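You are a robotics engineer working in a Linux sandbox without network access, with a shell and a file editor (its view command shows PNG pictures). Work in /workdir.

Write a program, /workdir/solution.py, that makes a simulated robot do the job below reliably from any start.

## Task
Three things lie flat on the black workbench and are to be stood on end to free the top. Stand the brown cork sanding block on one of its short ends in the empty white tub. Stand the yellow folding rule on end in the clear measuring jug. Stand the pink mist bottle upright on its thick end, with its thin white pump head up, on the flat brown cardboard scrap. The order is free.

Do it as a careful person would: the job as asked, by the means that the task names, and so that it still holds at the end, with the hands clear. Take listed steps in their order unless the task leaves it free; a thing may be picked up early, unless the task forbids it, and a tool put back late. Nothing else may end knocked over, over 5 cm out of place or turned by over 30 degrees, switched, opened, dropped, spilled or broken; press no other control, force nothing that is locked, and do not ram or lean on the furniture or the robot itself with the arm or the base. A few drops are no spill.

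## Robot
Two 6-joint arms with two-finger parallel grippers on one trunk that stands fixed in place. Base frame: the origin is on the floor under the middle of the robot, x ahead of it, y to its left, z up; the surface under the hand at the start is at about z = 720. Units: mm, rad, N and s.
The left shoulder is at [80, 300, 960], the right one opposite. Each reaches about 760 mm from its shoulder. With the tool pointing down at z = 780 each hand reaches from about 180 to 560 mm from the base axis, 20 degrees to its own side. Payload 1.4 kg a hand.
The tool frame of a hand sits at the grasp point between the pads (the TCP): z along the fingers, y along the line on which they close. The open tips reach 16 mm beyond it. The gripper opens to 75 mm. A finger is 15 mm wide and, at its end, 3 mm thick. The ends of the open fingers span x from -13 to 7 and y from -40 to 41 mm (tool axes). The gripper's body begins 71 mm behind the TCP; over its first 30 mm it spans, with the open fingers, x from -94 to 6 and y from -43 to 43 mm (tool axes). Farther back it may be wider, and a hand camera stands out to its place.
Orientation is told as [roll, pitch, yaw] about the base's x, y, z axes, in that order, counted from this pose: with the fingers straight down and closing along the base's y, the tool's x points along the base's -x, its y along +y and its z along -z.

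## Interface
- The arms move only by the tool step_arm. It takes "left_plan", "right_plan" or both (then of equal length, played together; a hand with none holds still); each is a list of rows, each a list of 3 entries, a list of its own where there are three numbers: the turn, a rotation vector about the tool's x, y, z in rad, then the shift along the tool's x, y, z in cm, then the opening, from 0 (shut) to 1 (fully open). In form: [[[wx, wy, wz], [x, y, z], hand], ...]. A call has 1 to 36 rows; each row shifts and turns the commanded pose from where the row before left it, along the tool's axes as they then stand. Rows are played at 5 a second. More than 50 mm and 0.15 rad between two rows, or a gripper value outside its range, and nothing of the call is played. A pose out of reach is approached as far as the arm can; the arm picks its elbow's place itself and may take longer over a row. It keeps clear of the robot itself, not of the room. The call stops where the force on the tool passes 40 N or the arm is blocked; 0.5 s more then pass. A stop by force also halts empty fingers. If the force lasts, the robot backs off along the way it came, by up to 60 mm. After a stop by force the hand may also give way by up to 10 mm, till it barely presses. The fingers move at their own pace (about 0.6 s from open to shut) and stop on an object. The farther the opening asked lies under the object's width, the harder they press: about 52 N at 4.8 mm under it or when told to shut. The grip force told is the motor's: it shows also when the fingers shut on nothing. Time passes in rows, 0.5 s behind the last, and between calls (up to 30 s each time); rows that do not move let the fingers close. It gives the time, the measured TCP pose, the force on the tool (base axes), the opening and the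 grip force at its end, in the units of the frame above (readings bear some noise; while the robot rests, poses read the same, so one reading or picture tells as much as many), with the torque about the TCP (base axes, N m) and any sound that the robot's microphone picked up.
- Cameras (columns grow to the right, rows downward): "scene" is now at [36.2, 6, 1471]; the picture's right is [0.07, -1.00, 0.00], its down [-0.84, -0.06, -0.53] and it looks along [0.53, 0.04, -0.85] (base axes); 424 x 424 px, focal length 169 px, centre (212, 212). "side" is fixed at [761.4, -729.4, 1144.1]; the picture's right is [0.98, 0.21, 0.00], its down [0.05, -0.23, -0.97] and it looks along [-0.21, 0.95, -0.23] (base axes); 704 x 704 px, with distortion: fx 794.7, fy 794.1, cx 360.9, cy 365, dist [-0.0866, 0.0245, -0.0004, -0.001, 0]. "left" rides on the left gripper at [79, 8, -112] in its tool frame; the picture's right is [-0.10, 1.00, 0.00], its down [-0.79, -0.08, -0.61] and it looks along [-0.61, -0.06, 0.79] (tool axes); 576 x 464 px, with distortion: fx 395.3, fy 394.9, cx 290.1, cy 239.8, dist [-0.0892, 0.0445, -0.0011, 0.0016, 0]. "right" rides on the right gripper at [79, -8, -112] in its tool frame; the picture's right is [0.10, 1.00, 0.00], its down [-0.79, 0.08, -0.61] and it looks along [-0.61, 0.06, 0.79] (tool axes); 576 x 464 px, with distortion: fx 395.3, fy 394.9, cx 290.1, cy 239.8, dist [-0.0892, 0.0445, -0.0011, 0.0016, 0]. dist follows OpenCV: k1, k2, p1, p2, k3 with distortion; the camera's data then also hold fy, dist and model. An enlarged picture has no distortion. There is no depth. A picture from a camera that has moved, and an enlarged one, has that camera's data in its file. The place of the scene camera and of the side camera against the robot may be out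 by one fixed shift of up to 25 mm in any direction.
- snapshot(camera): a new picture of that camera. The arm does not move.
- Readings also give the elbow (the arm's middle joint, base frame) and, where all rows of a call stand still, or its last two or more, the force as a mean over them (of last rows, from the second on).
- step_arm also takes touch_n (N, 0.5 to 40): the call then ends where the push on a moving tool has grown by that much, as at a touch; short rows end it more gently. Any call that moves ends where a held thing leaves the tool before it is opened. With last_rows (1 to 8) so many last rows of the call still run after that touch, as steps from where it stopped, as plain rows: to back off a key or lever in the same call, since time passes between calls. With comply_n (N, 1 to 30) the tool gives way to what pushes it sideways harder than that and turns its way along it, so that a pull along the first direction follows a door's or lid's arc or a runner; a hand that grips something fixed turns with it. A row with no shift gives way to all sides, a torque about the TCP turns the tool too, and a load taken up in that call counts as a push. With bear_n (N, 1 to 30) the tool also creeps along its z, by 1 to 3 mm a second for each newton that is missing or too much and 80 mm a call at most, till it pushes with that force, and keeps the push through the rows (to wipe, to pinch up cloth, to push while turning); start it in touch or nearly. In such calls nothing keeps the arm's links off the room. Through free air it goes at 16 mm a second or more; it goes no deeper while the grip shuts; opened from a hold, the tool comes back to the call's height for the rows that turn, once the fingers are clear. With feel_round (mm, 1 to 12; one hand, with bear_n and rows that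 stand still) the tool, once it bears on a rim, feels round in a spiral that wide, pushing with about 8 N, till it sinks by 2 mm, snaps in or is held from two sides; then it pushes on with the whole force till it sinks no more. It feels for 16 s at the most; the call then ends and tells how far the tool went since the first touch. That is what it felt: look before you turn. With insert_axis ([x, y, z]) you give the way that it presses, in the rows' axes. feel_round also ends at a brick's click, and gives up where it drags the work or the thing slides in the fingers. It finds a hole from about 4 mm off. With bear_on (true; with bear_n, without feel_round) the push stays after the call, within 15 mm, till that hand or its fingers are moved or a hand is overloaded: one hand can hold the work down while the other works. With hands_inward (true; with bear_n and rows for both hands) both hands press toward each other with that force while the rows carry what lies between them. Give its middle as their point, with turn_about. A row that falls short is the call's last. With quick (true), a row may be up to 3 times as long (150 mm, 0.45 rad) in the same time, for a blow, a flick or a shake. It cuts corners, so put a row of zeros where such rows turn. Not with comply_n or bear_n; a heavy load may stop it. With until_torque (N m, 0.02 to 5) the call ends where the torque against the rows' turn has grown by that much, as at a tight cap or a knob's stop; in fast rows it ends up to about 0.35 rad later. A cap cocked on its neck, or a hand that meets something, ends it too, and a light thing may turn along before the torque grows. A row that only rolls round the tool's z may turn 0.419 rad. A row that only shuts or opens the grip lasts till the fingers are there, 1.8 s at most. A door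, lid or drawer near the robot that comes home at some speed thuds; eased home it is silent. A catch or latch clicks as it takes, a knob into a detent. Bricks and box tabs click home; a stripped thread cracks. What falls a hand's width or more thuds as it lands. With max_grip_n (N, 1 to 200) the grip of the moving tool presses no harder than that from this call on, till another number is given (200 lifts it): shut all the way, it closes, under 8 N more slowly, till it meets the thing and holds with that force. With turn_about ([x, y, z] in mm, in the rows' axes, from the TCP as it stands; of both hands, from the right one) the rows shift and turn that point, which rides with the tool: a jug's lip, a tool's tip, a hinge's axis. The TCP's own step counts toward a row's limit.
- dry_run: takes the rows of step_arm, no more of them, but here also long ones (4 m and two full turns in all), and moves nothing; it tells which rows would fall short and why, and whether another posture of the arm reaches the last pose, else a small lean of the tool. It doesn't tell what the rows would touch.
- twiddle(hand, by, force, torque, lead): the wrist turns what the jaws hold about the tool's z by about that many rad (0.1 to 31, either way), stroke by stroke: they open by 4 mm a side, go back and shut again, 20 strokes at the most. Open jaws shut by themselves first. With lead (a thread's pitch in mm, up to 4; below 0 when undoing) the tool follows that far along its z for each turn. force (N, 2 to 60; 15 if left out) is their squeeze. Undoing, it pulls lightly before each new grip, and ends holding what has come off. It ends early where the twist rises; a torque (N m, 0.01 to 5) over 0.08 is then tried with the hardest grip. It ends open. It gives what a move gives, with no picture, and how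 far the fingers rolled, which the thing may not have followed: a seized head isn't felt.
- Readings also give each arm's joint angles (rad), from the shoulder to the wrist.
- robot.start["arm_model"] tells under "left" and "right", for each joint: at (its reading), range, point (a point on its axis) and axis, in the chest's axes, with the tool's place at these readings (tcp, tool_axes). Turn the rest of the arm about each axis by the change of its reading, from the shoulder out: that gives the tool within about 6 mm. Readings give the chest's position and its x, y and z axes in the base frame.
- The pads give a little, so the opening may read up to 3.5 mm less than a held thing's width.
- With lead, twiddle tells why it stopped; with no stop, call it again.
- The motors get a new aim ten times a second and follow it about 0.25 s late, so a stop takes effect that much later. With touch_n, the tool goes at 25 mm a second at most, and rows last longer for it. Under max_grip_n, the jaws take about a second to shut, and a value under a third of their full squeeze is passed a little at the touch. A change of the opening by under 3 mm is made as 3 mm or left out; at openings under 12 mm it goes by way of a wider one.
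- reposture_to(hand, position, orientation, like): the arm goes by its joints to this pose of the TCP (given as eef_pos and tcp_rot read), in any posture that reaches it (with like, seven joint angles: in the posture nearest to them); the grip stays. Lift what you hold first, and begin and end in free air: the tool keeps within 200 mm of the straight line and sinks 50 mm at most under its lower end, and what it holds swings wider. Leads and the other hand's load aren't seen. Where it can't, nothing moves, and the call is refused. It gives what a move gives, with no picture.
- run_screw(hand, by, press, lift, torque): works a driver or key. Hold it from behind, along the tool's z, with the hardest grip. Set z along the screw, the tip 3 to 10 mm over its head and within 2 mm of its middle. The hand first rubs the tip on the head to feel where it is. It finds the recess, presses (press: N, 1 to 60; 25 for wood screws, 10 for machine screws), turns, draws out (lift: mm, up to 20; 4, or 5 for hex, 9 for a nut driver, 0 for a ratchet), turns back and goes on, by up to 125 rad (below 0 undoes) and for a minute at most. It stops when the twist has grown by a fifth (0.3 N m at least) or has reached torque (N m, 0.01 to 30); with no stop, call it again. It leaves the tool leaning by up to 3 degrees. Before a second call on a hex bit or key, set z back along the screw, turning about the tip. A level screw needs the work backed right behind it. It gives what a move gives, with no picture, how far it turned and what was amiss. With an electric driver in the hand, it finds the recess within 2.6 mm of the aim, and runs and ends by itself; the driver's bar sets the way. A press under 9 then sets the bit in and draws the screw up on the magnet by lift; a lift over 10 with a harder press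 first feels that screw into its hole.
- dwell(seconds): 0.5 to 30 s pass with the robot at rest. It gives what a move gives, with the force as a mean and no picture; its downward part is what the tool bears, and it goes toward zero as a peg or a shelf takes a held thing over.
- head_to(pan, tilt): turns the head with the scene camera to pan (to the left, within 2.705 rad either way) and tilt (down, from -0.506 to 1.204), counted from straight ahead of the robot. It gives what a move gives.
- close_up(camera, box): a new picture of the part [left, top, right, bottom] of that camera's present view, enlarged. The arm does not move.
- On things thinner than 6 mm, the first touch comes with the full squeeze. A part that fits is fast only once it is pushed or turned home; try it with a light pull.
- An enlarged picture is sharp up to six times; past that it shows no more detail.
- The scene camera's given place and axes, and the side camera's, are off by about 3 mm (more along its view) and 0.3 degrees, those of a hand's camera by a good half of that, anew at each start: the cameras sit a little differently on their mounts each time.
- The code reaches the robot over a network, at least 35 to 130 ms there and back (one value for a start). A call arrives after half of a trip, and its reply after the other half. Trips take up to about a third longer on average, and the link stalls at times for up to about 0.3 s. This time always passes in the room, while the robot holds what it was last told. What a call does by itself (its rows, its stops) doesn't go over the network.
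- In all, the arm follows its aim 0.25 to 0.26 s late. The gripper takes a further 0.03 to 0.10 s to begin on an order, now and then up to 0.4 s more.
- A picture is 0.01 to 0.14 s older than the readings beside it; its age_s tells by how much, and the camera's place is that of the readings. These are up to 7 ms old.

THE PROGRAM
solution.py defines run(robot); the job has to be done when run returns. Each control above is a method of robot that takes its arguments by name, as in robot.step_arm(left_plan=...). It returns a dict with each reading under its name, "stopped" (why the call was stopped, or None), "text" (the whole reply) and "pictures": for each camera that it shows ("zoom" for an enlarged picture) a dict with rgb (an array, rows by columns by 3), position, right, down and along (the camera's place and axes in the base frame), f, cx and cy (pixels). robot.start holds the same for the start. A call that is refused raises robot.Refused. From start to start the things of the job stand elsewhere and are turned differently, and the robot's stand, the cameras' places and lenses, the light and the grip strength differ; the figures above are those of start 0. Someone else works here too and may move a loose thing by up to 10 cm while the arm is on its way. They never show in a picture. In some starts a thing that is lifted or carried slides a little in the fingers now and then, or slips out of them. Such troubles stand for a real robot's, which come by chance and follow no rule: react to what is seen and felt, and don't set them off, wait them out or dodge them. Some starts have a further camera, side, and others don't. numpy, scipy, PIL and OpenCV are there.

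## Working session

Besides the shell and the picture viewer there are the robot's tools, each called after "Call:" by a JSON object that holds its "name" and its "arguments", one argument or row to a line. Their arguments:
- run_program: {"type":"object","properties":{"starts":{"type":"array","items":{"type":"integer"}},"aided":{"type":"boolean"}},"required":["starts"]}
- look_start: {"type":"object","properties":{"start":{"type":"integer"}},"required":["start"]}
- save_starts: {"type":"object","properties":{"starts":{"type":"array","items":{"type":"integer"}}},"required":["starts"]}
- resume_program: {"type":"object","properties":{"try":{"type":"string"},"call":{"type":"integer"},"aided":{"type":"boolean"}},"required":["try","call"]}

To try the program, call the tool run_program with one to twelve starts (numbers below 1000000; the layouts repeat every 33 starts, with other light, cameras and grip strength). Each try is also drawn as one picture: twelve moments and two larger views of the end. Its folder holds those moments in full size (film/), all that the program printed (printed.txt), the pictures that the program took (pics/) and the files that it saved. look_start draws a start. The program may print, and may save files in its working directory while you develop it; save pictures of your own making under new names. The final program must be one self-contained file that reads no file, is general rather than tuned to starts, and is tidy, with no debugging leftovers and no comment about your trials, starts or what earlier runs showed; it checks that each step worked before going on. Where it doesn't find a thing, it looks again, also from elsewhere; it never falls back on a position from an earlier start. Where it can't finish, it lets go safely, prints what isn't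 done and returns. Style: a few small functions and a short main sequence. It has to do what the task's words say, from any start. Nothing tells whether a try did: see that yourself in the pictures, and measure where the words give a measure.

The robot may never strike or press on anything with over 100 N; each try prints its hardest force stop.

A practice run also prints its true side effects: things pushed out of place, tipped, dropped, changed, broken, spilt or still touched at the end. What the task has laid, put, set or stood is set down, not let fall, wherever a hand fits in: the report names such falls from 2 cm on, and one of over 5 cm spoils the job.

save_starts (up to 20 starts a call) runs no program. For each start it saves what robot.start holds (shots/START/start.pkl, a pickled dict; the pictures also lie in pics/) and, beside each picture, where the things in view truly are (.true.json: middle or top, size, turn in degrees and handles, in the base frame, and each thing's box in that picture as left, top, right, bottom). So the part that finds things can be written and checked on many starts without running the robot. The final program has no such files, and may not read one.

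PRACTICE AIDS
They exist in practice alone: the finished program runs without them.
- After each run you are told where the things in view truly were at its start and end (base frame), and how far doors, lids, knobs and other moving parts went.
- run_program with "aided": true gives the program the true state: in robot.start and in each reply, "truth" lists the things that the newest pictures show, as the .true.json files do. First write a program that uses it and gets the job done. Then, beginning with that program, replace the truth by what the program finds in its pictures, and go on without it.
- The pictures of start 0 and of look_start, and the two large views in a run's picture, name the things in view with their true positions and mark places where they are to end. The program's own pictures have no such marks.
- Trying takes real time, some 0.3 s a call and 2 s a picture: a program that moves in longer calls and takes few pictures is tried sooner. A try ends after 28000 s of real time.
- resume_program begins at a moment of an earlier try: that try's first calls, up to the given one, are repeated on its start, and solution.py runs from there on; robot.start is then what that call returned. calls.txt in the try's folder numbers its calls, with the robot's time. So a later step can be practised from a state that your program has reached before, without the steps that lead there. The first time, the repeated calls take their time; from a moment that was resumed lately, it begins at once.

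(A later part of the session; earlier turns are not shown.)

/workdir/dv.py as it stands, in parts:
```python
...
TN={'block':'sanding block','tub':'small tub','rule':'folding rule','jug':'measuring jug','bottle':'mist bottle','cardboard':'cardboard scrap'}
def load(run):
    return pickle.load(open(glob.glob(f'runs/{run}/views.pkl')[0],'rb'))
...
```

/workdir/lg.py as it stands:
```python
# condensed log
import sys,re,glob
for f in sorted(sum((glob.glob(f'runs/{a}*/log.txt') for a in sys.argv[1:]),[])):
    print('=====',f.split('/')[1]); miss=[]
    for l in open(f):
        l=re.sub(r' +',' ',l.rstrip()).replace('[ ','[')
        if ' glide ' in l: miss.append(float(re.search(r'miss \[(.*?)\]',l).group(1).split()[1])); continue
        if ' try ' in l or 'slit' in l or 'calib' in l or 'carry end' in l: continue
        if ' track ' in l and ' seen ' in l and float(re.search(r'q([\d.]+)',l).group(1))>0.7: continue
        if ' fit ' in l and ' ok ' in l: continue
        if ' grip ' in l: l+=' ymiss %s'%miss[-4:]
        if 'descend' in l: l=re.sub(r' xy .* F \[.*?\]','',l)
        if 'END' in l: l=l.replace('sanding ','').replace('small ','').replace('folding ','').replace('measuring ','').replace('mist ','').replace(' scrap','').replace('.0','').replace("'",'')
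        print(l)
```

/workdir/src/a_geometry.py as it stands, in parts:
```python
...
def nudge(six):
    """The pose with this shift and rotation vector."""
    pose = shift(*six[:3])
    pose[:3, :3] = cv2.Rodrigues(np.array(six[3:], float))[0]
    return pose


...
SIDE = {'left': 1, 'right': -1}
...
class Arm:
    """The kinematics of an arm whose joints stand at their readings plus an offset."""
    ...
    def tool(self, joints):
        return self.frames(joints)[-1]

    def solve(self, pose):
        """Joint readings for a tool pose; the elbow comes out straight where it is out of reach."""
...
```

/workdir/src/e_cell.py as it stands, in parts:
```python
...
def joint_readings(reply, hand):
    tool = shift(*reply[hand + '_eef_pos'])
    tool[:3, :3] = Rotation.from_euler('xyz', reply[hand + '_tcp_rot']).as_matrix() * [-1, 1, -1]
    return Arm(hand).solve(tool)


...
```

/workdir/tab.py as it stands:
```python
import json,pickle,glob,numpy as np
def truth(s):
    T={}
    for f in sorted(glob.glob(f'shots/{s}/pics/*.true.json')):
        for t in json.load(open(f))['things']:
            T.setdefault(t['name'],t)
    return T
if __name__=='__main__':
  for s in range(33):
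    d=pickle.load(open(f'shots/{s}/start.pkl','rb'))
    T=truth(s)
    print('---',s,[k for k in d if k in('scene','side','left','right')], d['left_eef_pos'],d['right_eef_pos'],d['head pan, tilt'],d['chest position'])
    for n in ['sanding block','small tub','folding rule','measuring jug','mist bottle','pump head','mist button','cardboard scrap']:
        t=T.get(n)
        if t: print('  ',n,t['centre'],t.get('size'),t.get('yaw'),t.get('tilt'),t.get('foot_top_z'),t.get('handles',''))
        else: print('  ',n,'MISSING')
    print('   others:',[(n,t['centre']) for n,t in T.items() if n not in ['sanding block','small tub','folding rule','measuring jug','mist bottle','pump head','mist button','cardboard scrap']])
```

```bash
cd /workdir; python lg.py 015_start30 015_start18 | cut -c1-230; grep -h slit runs/015*/log.txt | tr '\n' ' '; grep -h slit runs/014*/log.txt | tr '\n' ' '
```

```text
===== 015_start18
[15 p8] fit left jug NO q0.34 s5 err [-8.5 -2.1 0.5] tilt 0/0
[15 p8] fit left jug NO q0.33 s5 err [-8.5 -2.1 0.5] tilt 0/0
[29 p17] PLAN block right fetch a-15 b5 u-3 c1.70 [566.5 -154.3]
[35 p20] TRUTH sanding block [569.0, -152.0, 735.0] -> [621.0, -209.0, 735.0] -163.0 0
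[36 p21] track right block moved q1.00 s7 err [0.5 0.8 0.1] tilt 0/0
[36 p21] SETBACK the block is not under the hand
[41 p23] PLAN block right fetch a-15 b0 u-36 c1.77 [620.3 -208.7]
[54 p28] grip block width 61.2 ymiss [0.7, -0.7, -0.1, -0.1]
[70 p34] descend 4.5 lag z [0.1 -0. 0. 1.3 4.6 8.1] err [-2.7 -0. 5.6] tilt 0/1
[77 p38] PLAN block right direct a25 b0 u48 c0.44 [301.5 -78.4]
[89 p43] grip block width 61.0 ymiss [-0.1, -2.0, -0.4, 0.5]
[92 p45] SETBACK there is no way to set the block down
[100 p45] descend -9.7 lag z [-0.3 -0.5 10.6 14.8 15.4 17.2] err [-1.4 3.2 -4.9] tilt 11/17
[101 p45] TRUTH sanding block [307.0, -92.0, 746.0] -> [307.0, -95.0, 735.0] -89.0 0
[105 p47] PLAN block right direct a25 b0 u48 c0.43 [305.3 -95.2]
[117 p52] grip block width 61.0 ymiss [-0.2, -0.1, 0.3, -0.0]
[140 p58] descend 1.8 lag z [-1.6 -2.7 1.2 0.5 0.2 -1. 0.1 -0.8 -0.5 0.3 0.7 4.7 8.4] err [-2.2 3.7 1.3] tilt 91/89
[149 p63] PLAN rule left fetch a15 b-20 u50 c2.05 [675.4 328.9]
[164 p68] grip rule width 16.5 ymiss [1.1, -1.9, 2.6, -0.4]
[181 p74] descend -1.7 lag z [-2.7 -0.5 -2.1 -0.8 -0.3 2.8 6.8] err [1.3 1.3 -1.2] tilt 1/0
[189 p79] PLAN rule left direct a10 b0 u-83 c0.01 [497.5 319.2]
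[202 p84] grip rule width 16.5 ymiss [-0.1, 0.7, 0.4, -1.2]
[226 p90] descend 7.7 lag z [-4.6 -2.7 1.9 -2.7 -0.4 -1.4 0.8 -0.6 0.3 0.3 0.1 0.2 2.6 6.7] err [1. -1. 7.6] tilt 93/88
[229 p92] TRUTH folding rule [688.0, 49.0, 842.0] -> [695.0, 48.0, 842.0] 158.0 89
[236 p96] PLAN bottle right direct a25 b0 u-21 c0.28 [399.8 -102.4]
[249 p101] grip bottle width 34.2 ymiss [0.1, -0.0, 1.8, -0.6]
[250 p101] STOPPED stopped in row 7 (right hand): the held thing left the tool; the commanded pose is now the measured one
[250 p101] SETBACK the right arm did not get through (stopped in row 7 (right hand): the held thing left the tool; the commanded pose is now the measured one)
[260 p106] find bottle True err [-0.4 0. 0. ] tilt 90/0
[260 p106] PLAN bottle right direct a25 b0 u-21 c0.29 [405.7 -101. ]
[274 p111] grip bottle width 34.3 ymiss [-1.1, 1.1, -0.1, -2.5]
[290 p117] descend 4.0 lag z [-2.4 -3.9 -3.1 -0.5 3.6 7.4] err [-2.9 1.5 4.3] tilt 1/89
[301 p124] END {block: ([750, -148, 779], 90), tub: ([742, -147, 770], 0), rule: ([693, 48, 841], 90), jug: ([669, 47, 792], 0), bottle: ([437, 87, 778], 0), cardboard: ([431, 82, 722], 0)}
===== 015_start30
[29 p17] PLAN block left fetch a-20 b0 u20 c2.47 [586. 75.]
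[41 p22] grip block width 61.2 ymiss [-0.8, -0.2, 0.5, -0.5]
[56 p28] descend 6.8 lag z [-2.9 -0.4 -1.3 2.6 6.5] err [-1.8 0.1 6.4] tilt 2/2
[63 p32] PLAN block right direct a10 b0 u-45 c1.22 [343.1 -165.5]
[75 p37] grip block width 61.2 ymiss [0.1, 0.1, 0.2, -0.3]
[84 p43] SETBACK there is no way to set the block down
[86 p43] STOPPED stopped in row 21 (right hand): the held thing left the tool; the commanded pose is now the measured one
[86 p43] SETBACK the right arm did not get through (stopped in row 21 (right hand): the held thing left the tool; the commanded pose is now the measured one)
[93 p46] find block True err [2.5 1. -0. ] tilt 0/0
[93 p46] PLAN block right direct a10 b0 u45 c1.27 [343.5 -170. ]
[105 p51] grip block width 61.2 ymiss [0.5, -0.5, -0.4, -0.5]
[129 p57] descend -0.2 lag z [-8.9 -1. 2.2 -0.6 1.2 1.2 -4.3 -1.5 -0.2 -1.2 -1.6 -1. 0.9 7.2] err [7. -0.3 -0.8] tilt 91/89
[138 p62] PLAN rule left direct a25 b0 u-94 c1.53 [682. 346.6]
[143 p65] fit scene cardboard NO q0.44 s1 err [6.6 0.7 0. ] tilt 0/0
[143 p65] fit scene cardboard NO q0.39 s0 err [6.6 0.7 0. ] tilt 0/0
[144 p65] STOPPED stopped in row 9 (left hand): the force on the tool passed its limit at 40 N (the readings are from after the stop); the commanded pose is now the measured one
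[144 p65] SETBACK the left arm did not get through (stopped in row 9 (left hand): the force on the tool passed its limit at 40 N (the readings are from after the stop); the commanded pose is now the measured one)
[145 p65] STOPPED stopped in row 6 (left hand): the force on the tool passed its limit at 40 N (the readings are from after the stop); the commanded pose is now the measured one
[145 p65] SETBACK the left arm did not get through (stopped in row 6 (left hand): the force on the tool passed its limit at 40 N (the readings are from after the stop); the commanded pose is now the measured one)
[146 p65] STOPPED stopped in row 5 (left hand): the force on the tool passed its limit at 40 N (the readings are from after the stop); the commanded pose is now the measured one
[146 p65] SETBACK the left arm did not get through (stopped in row 5 (left hand): the force on the tool passed its limit at 40 N (the readings are from after the stop); the commanded pose is now the measured one)
[147 p65] STOPPED stopped in row 4 (left hand): the force on the tool passed its limit at 40 N (the readings are from after the stop); the commanded pose is now the measured one
[147 p65] SETBACK the left arm did not get through (stopped in row 4 (left hand): the force on the tool passed its limit at 40 N (the readings are from after the stop); the commanded pose is now the measured one)
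[151 p68] PLAN rule left direct a25 b0 u-94 c1.63 [683.7 345.6]
[155 p71] fit scene cardboard NO q0.33 s0 err [8.3 0. -0. ] tilt 0/0
[155 p71] fit scene cardboard NO q0.33 s0 err [8.3 0. -0. ] tilt 0/0
[155 p71] track left rule moved q0.00 s0 err [44.9 -19.8 -0. ] tilt 0/0
[155 p71] PLAN rule left fetch a20 b20 u-51 c2.18 [720.9 328.2]
[156 p71] STOPPED stopped in row 2 (left hand): the force on the tool passed its limit at 40 N (the readings are from after the stop); the commanded pose is now the measured one
[156 p71] SETBACK the left arm did not get through (stopped in row 2 (left hand): the force on the tool passed its limit at 40 N (the readings are from after the stop); the commanded pose is now the measured one)
[157 p71] STOPPED stopped in row 8 (left hand): the force on the tool passed its limit at 40 N (the readings are from after the stop); the commanded pose is now the measured one
[157 p71] SETBACK the left arm did not get through (stopped in row 8 (left hand): the force on the tool passed its limit at 40 N (the readings are from after the stop); the commanded pose is now the measured one)
[161 p73] track scene rule moved q1.00 s0 err [8. -1.4 -0. ] tilt 0/0
[162 p74] PLAN rule left direct a25 b0 u-94 c1.50 [684.1 346.6]
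[167 p77] fit scene cardboard NO q0.47 s0 err [8.3 0. -0. ] tilt 0/0
[167 p77] fit scene cardboard NO q0.47 s0 err [8.3 0. -0. ] tilt 0/0
[167 p77] track left rule moved q0.00 s0 err [27.3 -12.2 0. ] tilt 0/0
[167 p77] PLAN rule left fetch a25 b15 u-52 c1.88 [703.3 335.8]
[171 p80] fit scene rule NO q0.96 s43 err [27.3 -12.2 0. ] tilt 0/0
[171 p80] fit scene rule NO q0.96 s43 err [27.3 -12.2 0. ] tilt 0/0
[171 p80] track left rule moved q0.88 s0 err [-46.9 -18.7 -0. ] tilt 0/0
[171 p80] PLAN rule left direct a15 b0 u-84 c0.10 [629.1 329.3]
[175 p83] track left rule None q0.00 s0 err [-46.9 -18.7 -0. ] tilt 0/0
[177 p84] track left rule None q0.00 s0 err [-46.9 -18.7 -0. ] tilt 0/0
[177 p84] SETBACK the rule is not under the hand
[182 p86] track scene rule moved q1.00 s0 err [7.4 -1.4 0. ] tilt 0/0
[183 p87] PLAN rule left direct a25 b0 u-94 c1.56 [683.4 346.7]
[188 p90] fit scene cardboard NO q0.45 s0 err [7.8 0. -0. ] tilt 0/0
[188 p90] fit scene cardboard NO q0.45 s0 err [7.8 0. -0. ] tilt 0/0
[188 p90] track left rule moved q0.00 s0 err [32.1 -14.1 0. ] tilt 0/0
[188 p90] PLAN rule left fetch a25 b15 u-52 c1.93 [708.1 333.9]
[192 p93] fit scene rule NO q1.00 s64 err [32.1 -14.2 0. ] tilt 0/0
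[192 p93] fit scene rule NO q1.00 s65 err [32.1 -14.2 0. ] tilt 0/0
[192 p93] fit scene rule NO q1.00 s63 err [32.1 -14.2 0. ] tilt 0/0
[192 p93] fit left rule NO q0.05 s7 err [32. -14.1 0. ] tilt 0/0
[192 p93] track left rule None q0.05 s7 err [32. -14.1 0. ] tilt 0/0
[194 p94] fit left rule NO q0.29 s25 err [32. -14.1 0. ] tilt 0/0
[194 p94] track left rule None q0.29 s25 err [32. -14.1 0. ] tilt 0/0
[194 p94] SETBACK the rule is not under the hand
[199 p96] track scene rule moved q1.00 s0 err [7.4 -1.2 -0. ] tilt 0/0
[200 p97] PLAN rule left direct a25 b0 u-94 c1.56 [683.5 346.8]
[205 p100] fit scene cardboard NO q0.40 s0 err [7.8 0. -0. ] tilt 0/0
[205 p100] PLAN rule left fetch a25 b10 u-52 c1.69 [686.8 345.7]
[209 p103] fit left rule NO q0.04 s1 err [10.6 -2.3 -0.1] tilt 0/0
[209 p103] track left rule None q0.04 s1 err [10.6 -2.3 -0.1] tilt 0/0
[211 p104] fit left rule NO q1.00 s54 err [10.6 -2.3 -0.1] tilt 0/0
[211 p104] fit left rule NO q1.00 s54 err [10.6 -2.3 -0.1] tilt 0/0
[217 p105] grip rule width 16.6 ymiss [0.1, -0.8, -0.9, -1.4]
[240 p115] descend 3.6 lag z [-1.3 0.3 -0.1 0.1 3.1 7.1] err [4.6 -1. 1.7] tilt 2/1
[248 p120] PLAN bottle left fetch a-5 b0 u1 c1.36 [455.4 -3.1]
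[261 p125] grip bottle width 34.3 ymiss [-1.0, -0.1, -0.6, -0.8]
[278 p131] descend 0.9 lag z [2.8 3.5 3.2 2.5 3. 4.8 8.4] err [2.2 -1.3 0.1] tilt 90/0
[286 p136] PLAN bottle left direct a30 b0 u-22 c0.16 [424.8 -2.3]
[298 p141] grip bottle width 34.5 ymiss [0.5, -0.7, -0.3, -0.6]
[315 p147] descend 3.7 lag z [5.4 2.7 2.7 3. 2.8 6.3 10.5] err [4.4 -1.2 3.3] tilt 1/88
[324 p153] PLAN rule left direct a0 b0 u-81 c0.08 [425.8 242.4]
[337 p158] grip rule width 16.6 ymiss [-0.5, 1.5, 0.3, -0.0]
[363 p164] descend 2.0 lag z [-8.5 -9.4 -4.7 -6.1 3.6 6.6 2.1 2.2 0.5 -1. 0.1 0.6 0.8 1.3 5.1 9. ] err [5.6 1. 1.8] tilt 91/89
[374 p171] END {block: ([765, -83, 779], 90), tub: ([768, -82, 770], 0), rule: ([780, 124, 841], 90), jug: ([785, 121, 792], 0), bottle: ([517, 313, 778], 0), cardboard: ([508, 311, 722], 0)}
[2 p1] slit 0.5 [6 p2] slit -0.2 [2 p1] slit -0.2 [6 p2] slit -1.0 [2 p1] slit 1.0 [6 p2] slit 2.2 [2 p1] slit 3.2 [6 p2] slit 0.4 [2 p1] slit 1.1 [6 p2] slit 0.4 [2 p1] slit 0.6 [6 p2] slit -0.2 [8 p4] slit 1.0 [20 p11] slit 0.5 [8 p4] slit 1.2 [20 p11] slit -1.7 [8 p4] slit -1.2 [20 p11] slit 0.1 [8 p4] slit -0.2 [20 p11] slit -0.2 [8 p4] slit 0.8 [20 p11] slit -0.1 
```

View /workdir/runs/015_start30/film.png

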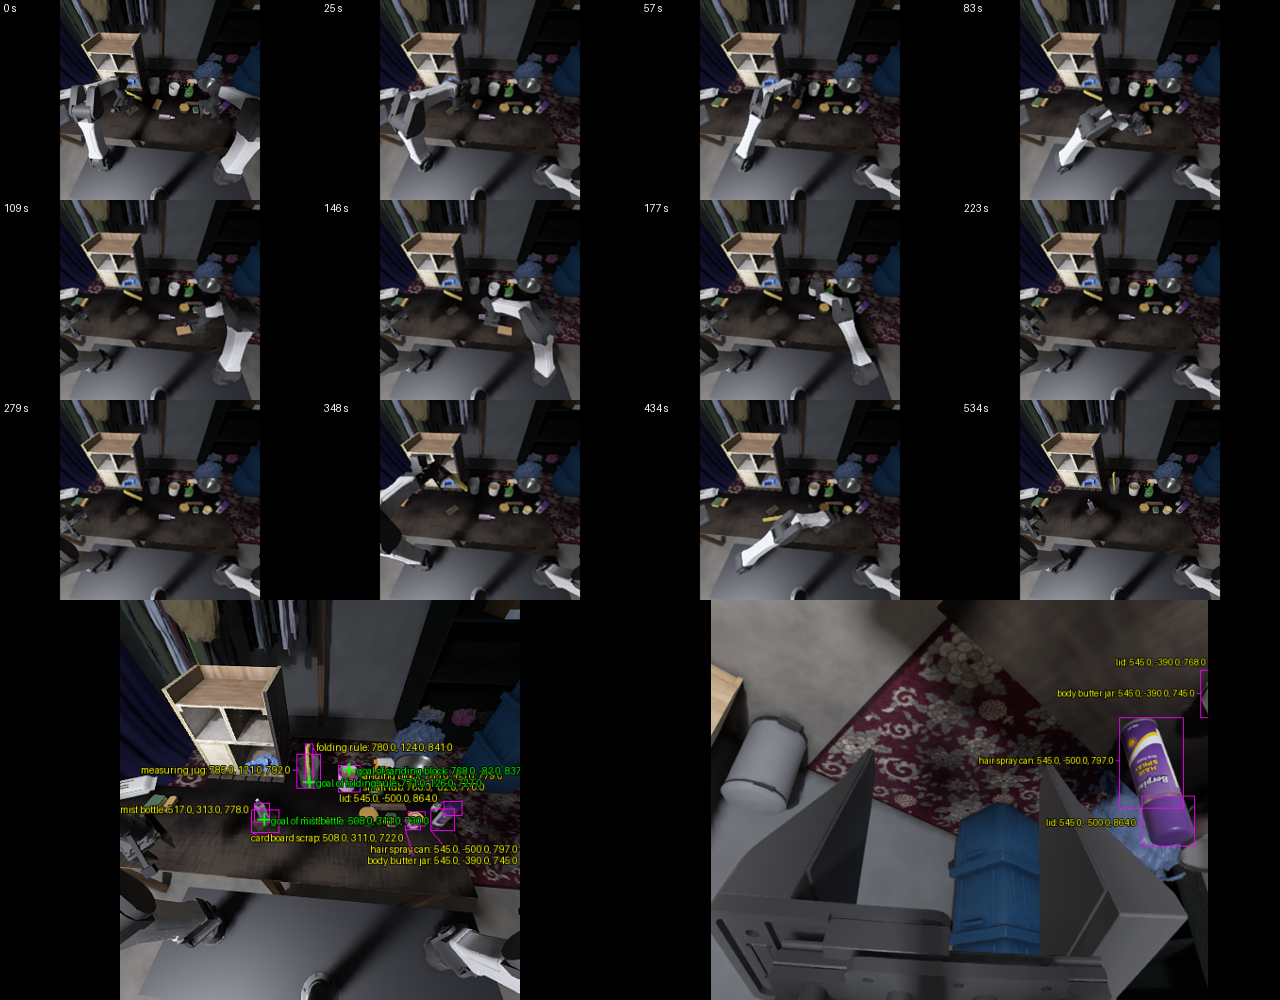

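```bash
cd /workdir; cat > t_mv.py <<'EOF'
from dv import *
np.set_printoptions(precision=0)
start,moves=pickle.load(open(f'runs/{sys.argv[1]}/moves.pkl','rb')); t0,t1=map(float,sys.argv[2:4])
cmd={h:Arm(h).tool(joint_readings(start,h)) for h in SIDE}
for k,r,off,held,T in moves:
    for h in SIDE:
        if h+'_plan' in k:
            for w,s,o in k[h+'_plan']: cmd[h]=cmd[h]@nudge(np.r_[np.array(s)*10,w])
            q=joint_readings(r,h)
            if t0<=r['time']<=t1: print(r['time'],h[0],len(k[h+'_plan']),'aim',np.degrees(Arm(h).solve(cmd[h])),'q',np.degrees(q),np.degrees(r[h+'_joint angles']),'pos',r[h+'_eef_pos'],'F',r[h+'_force'],'STOP' if r['stopped'] else '')
            if r['stopped']: cmd[h]=Arm(h).tool(q)
EOF
sed -n 139,162p runs/015_start30/calls.txt | cut -c1-80; python t_mv.py 015_start30 195 262 | sed 's/  */ /g;s/\. / /g'; python dv.py 015_start30 63 65 66 69 71 75
```

```text
139 200.4 s step_arm
140 207.5 s step_arm
141 207.6 s snapshot
142 207.6 s close_up
143 207.7 s close_up
144 211.2 s step_arm
145 212.9 s step_arm
146 214.4 s step_arm
147 215.8 s step_arm
148 223.0 s step_arm
149 223.0 s close_up
150 223.1 s close_up
151 223.5 s close_up
152 232.0 s step_arm
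153 232.1 s snapshot
154 232.2 s close_up
155 232.2 s close_up
156 235.5 s step_arm
157 237.6 s step_arm
158 238.7 s step_arm
159 245.7 s step_arm
160 245.8 s close_up
161 245.9 s close_up
162 246.2 s close_up
197.0 r 22 aim [-50 103 103 70 0 -0.] q [-50 102 103 70 0 -0.] [-50 -12 0 117 56 90 -0.] pos [222.9, -494.8, 974.0] F [4.0, -3.1, 2.5] 
200.4 l 2 aim [ 50 103 103 70 0 -0.] q [ 50 103 103 69 -0 0.] [-50 -13 0 117 56 90 -0.] pos [224.7, 497.5, 976.0] F [-0.1, -0.3, -0.6] 
207.5 l 31 aim [-17 17 12 80 24 99.] q [-17 19 16 77 24 99.] [ 17 71 0 30 63 114 -99.] pos [649.8, 229.5, 861.3] F [-11.8, 5.2, 0.2] 
211.2 l 9 aim [-17 8 9 81 24 99.] q [-18 9 14 79 26 99.] [ 18 81 0 28 66 116 -99.] pos [625.7, 237.7, 776.2] F [12.9, -4.4, -2.9] STOP
212.9 l 10 aim [-20 17 3 91 26 97.] q [-20 12 13 87 26 97.] [ 20 78 0 27 73 116 -97.] pos [608.7, 222.2, 802.9] F [-11.5, 4.4, -1.2] STOP
214.4 l 10 aim [-22 19 1 98 25 95.] q [-22 13 15 83 25 95.] [ 21 77 0 29 70 116 -95.] pos [613.1, 201.1, 810.1] F [8.8, -3.5, -2.8] STOP
215.8 l 10 aim [-24 20 1 96 25 93.] q [-23 13 13 86 25 94.] [ 23 78 0 27 73 116 -94.] pos [605.0, 194.0, 810.3] F [-6.7, 3.3, -0.3] STOP
223.0 l 32 aim [ 50 103 103 70 -0 -0.] q [ 51 102 102 71 -1 0.] [-51 -12 0 116 57 89 -0.] pos [222.4, 494.8, 976.0] F [1.7, 1.2, 1.2] 
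232.0 l 31 aim [-18 16 11 80 25 99.] q [-17 19 12 79 24 99.] [ 17 71 0 26 65 114 -99.] pos [654.9, 227.4, 876.3] F [-12.3, 3.7, -0.1] 
235.5 l 7 aim [-11 35 47 41 14 105.] q [-17 17 15 80 24 99.] [ 17 73 0 29 66 114 -99.] pos [640.2, 232.0, 843.6] F [12.1, -4.0, -1.1] STOP
237.6 l 10 aim [-19 25 3 92 24 96.] q [-19 20 13 85 24 97.] [ 19 70 0 27 72 114 -97.] pos [628.7, 216.1, 879.3] F [5.2, -2.2, -1.5] STOP
238.7 l 2 aim [-19 20 13 85 24 97.] q [-19 20 12 86 24 97.] [ 19 70 0 26 72 114 -97.] pos [628.4, 216.1, 879.4] F [2.9, -0.7, -2.3] 
245.7 l 31 aim [ 50 103 103 70 -0 -0.] q [ 51 103 103 71 -2 1.] [-51 -13 0 116 57 88 -1.] pos [221.3, 494.1, 978.5] F [4.9, 2.2, 3.3] 
249.0 l 2 aim [ 50 103 103 70 -0 -0.] q [ 51 103 103 70 -2 1.] [-51 -13 0 117 57 88 -1.] pos [221.1, 494.1, 978.3] F [1.4, 1.5, 1.1] 
256.2 l 31 aim [-17 17 13 79 24 100.] q [-17 19 14 80 24 99.] [ 17 71 0 28 66 114 -99.] pos [648.7, 231.3, 871.4] F [-1.5, 0.2, -0.8] 
260.8 l 6 aim [-12 34 47 44 20 104.] q [-12 35 46 46 21 104.] [ 12 55 0 60 32 111 -104.] pos [678.3, 265.6, 887.7] F [13.9, -3.8, 0.6] 
```

View /workdir/m.png

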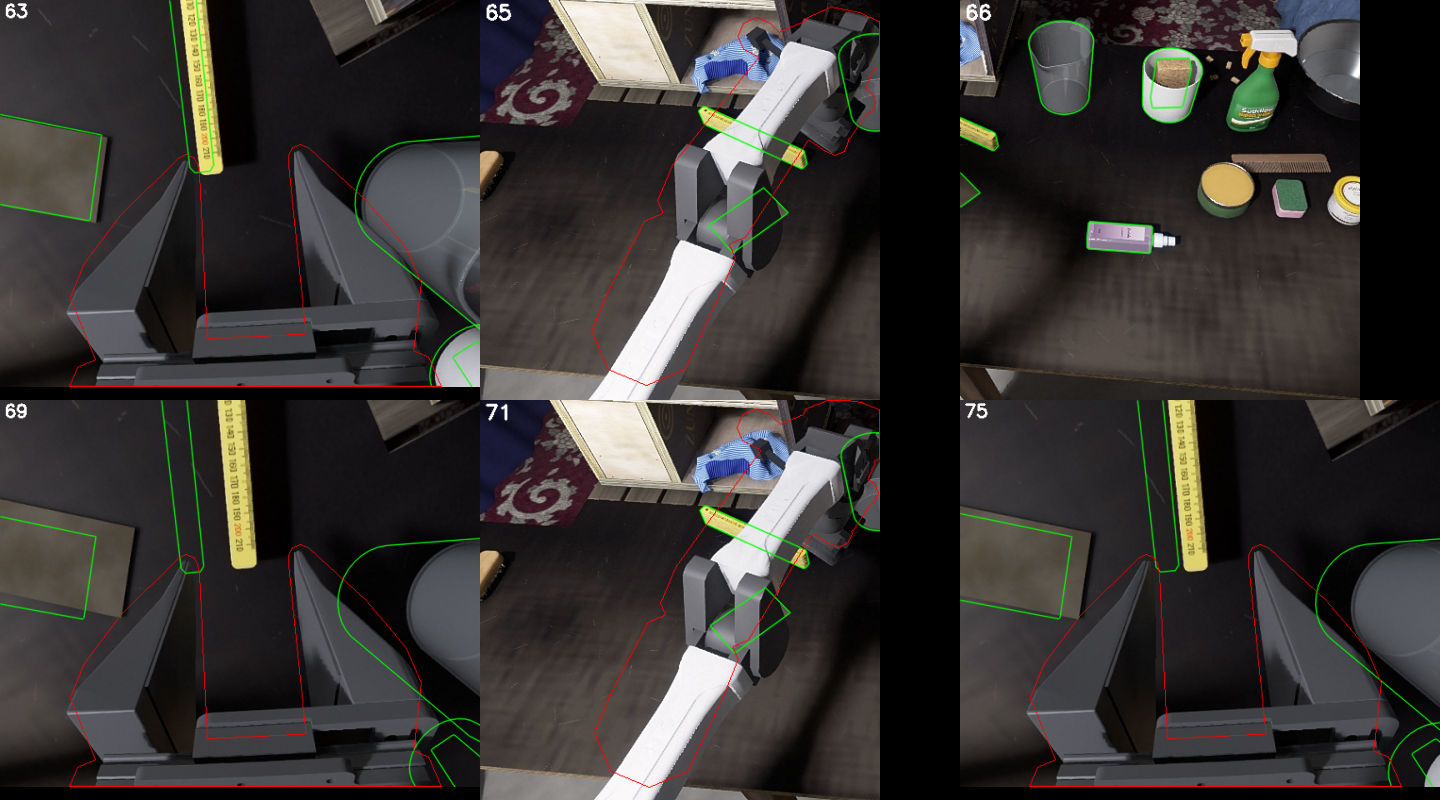

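```bash
cd /workdir; cat t_plan.py | head -60; cat > t_bot.py <<'EOF'
from dv import *
for f in sorted(glob.glob(f'runs/{sys.argv[1]}*/moves.pkl')):
    start,moves=pickle.load(open(f,'rb'))
    T={}; hist=[]
    for k,r,off,held,t in moves:
        T.update(t); h=list(k)[0].split('_')[0]
        if TN['bottle'] in T and T[TN['bottle']]['tilt']<10: hist.append((np.array(T[TN['bottle']]['centre'])-T[TN['cardboard']]['centre'],T[TN['bottle']]['tilt'],k[h+'_plan'][-1][2],np.array(r[h+'_eef_pos'])))
    c=np.array(T[TN['cardboard']]['centre']); print(f[5:18],h,' '.join('%s%d%s'%(a.astype(int),b,'o' if o else '') for a,b,o,p in hist[:12]).replace('  ',' ').replace('[ ','['))
EOF
python t_bot.py 015
```

```text
from t_find import *
from tab import truth
READY=rad([0,95,95,70,0,0]); PARK=lambda h:rad([50*SIDE[h],102,103,70,0,0])
def world(s):
    T=truth(s); m=Model(); m.joints={h:PARK(h) for h in SIDE}
    for n in NAMES:
        th=Thing(n); c,yaw=true(T,n); m.put(th,shift(*c,BENCH),turn(Z,yaw)@shift(z=th.size[2]/2),LYING)
    bx,by=T['mist bottle']['centre'][:2]
    x,y=np.meshgrid(np.arange(*MAP_X,MAP_STEP),np.arange(*MAP_Y,MAP_STEP),indexing='ij'); x=x-bx; y=y-by
    tall=((x>335)&(y>275)&(y<700))
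    d=np.array([bx+280-36,by-226-6.]); d/=np.linalg.norm(d); u=(x-280)*d[0]+(y+226)*d[1]; w=-(x-280)*d[1]+(y+226)*d[0]
    tall|=np.hypot(np.minimum(u,0),w)<40
    low=tall|(np.hypot(x-105,y+176)<48)|((y<-215)&(x>50)&(x<210))
    m.clutter=[distance_transform_edt(~c)*MAP_STEP for c in(low,tall)]
    return m
def desc(m,n,p):
    H=p.hold; pitch=np.degrees(np.arcsin(H[0,2]*np.sign(H[0,0]))); return '%s%s a%d b%d u%d c%.2f'%(p.hand[0],'' if p.direct else '*',round(pitch),round(np.degrees(np.arcsin(H[2,1]))),H[0,3],p.cost)
if __name__=='__main__':
 for s in ([int(a) for a in sys.argv[1:]] or range(33)):
    m=world(s); line='%2d'%s; t0=time.time()
    for n in JOBS:
        line+=' | '
        try:
          for k in range(3):
            p=plan_pick(m,n); h=p.hand; line+=desc(m,n,p); th=m.things[n]
            q=solve_arm(h,m.pose(n)@p.hold@shift(z=-BACK_OFF))+RAISE
            line+='v'*(len(route(m,h,q,75))-1)
            tool=shift(z=25)@m.pose(n)@p.hold; m.joints[h]=solve_arm(h,tool)+RAISE
            m.put(th,None,np.linalg.inv(p.hold),IN_HAND,h)
            tools,c=ways_to_stand(m,h,n,p.hold[None]) if p.direct else ways_to_lay(m,h,n,p.hold[None],handy_spots(m,n,direct_grasps(m,n)))
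            way=tools[0,c[0].argmin()]; line+='(%.2f)'%c.min()
            line+='v'*(len(route(m,h,solve_arm(h,way[0]),40))-1)
            m.put(th,way[-1]@np.linalg.inv(p.hold),np.eye(4),LYING)
            m.joints[h]=solve_arm(h,withdrawn(way[-1]) if p.direct else way[-1]@shift(z=-BACK_OFF))
            line+='v'*(len(route(m,h,PARK(h),60))-1); m.joints[h]=PARK(h)
            if p.direct: break
            line+=' > '
        except Setback as e: line+=' !! %s'%e; m.joints={h:PARK(h) for h in SIDE}; m.things[n].holder and m.things.pop(n)
    print(line,'%.0fs'%(time.time()-t0),flush=True)
015_start106/ right [-5 -2 72]1 [-2 0 75]0 [-3 -1 66]0 [-3 -1 62]1 [-3 -1 58]1 [-2 0 56]0 [-1 2 56]1 [1 4 56]1 [1 4 57]1 [2 5 56]0o [2 5 56]0o [2 5 56]0o
015_start107/ right [1 -3 73]1 [1 -2 72]1 [1 -3 63]1 [0 -3 57]1 [1 -2 56]1 [3 0 56]1 [5 2 56]2 [5 1 57]2 [6 2 56]0o [6 2 56]0o [6 2 56]0o [6 2 56]0o
015_start108/ right [-5 2 68]0 [-2 3 71]1 [0 5 68]0 [-1 4 63]0 [0 4 59]0 [0 5 56]0 [2 7 56]1 [4 9 56]2 [4 9 56]2 [5 10 56]0o [5 10 56]0o [5 10 56]0o
015_start13/m right [0 0 75]1 [1 -1 73]0 [1 -1 63]0 [0 -2 57]1 [1 -1 56]0 [2 1 56]0 [3 1 56]1 [3 2 57]1 [4 2 56]0o [4 2 56]0o [4 2 56]0o [4 2 56]0o
015_start18/m right [0 0 70]1 [1 0 71]0 [-1 -1 60]1 [-1 -1 57]1 [0 0 56]0 [3 3 56]1 [4 4 56]1 [4 4 56]1 [6 5 56]0o [6 5 56]0o [6 5 56]0o [6 5 56]0o
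015_start30/m left [8 -4 81]1 [6 3 79]0 [3 3 68]1 [4 3 64]1 [4 3 60]1 [4 3 56]1 [6 3 56]0 [7 3 56]1 [8 2 57]1 [9 2 56]0o [9 2 56]0o [9 2 56]0o
```

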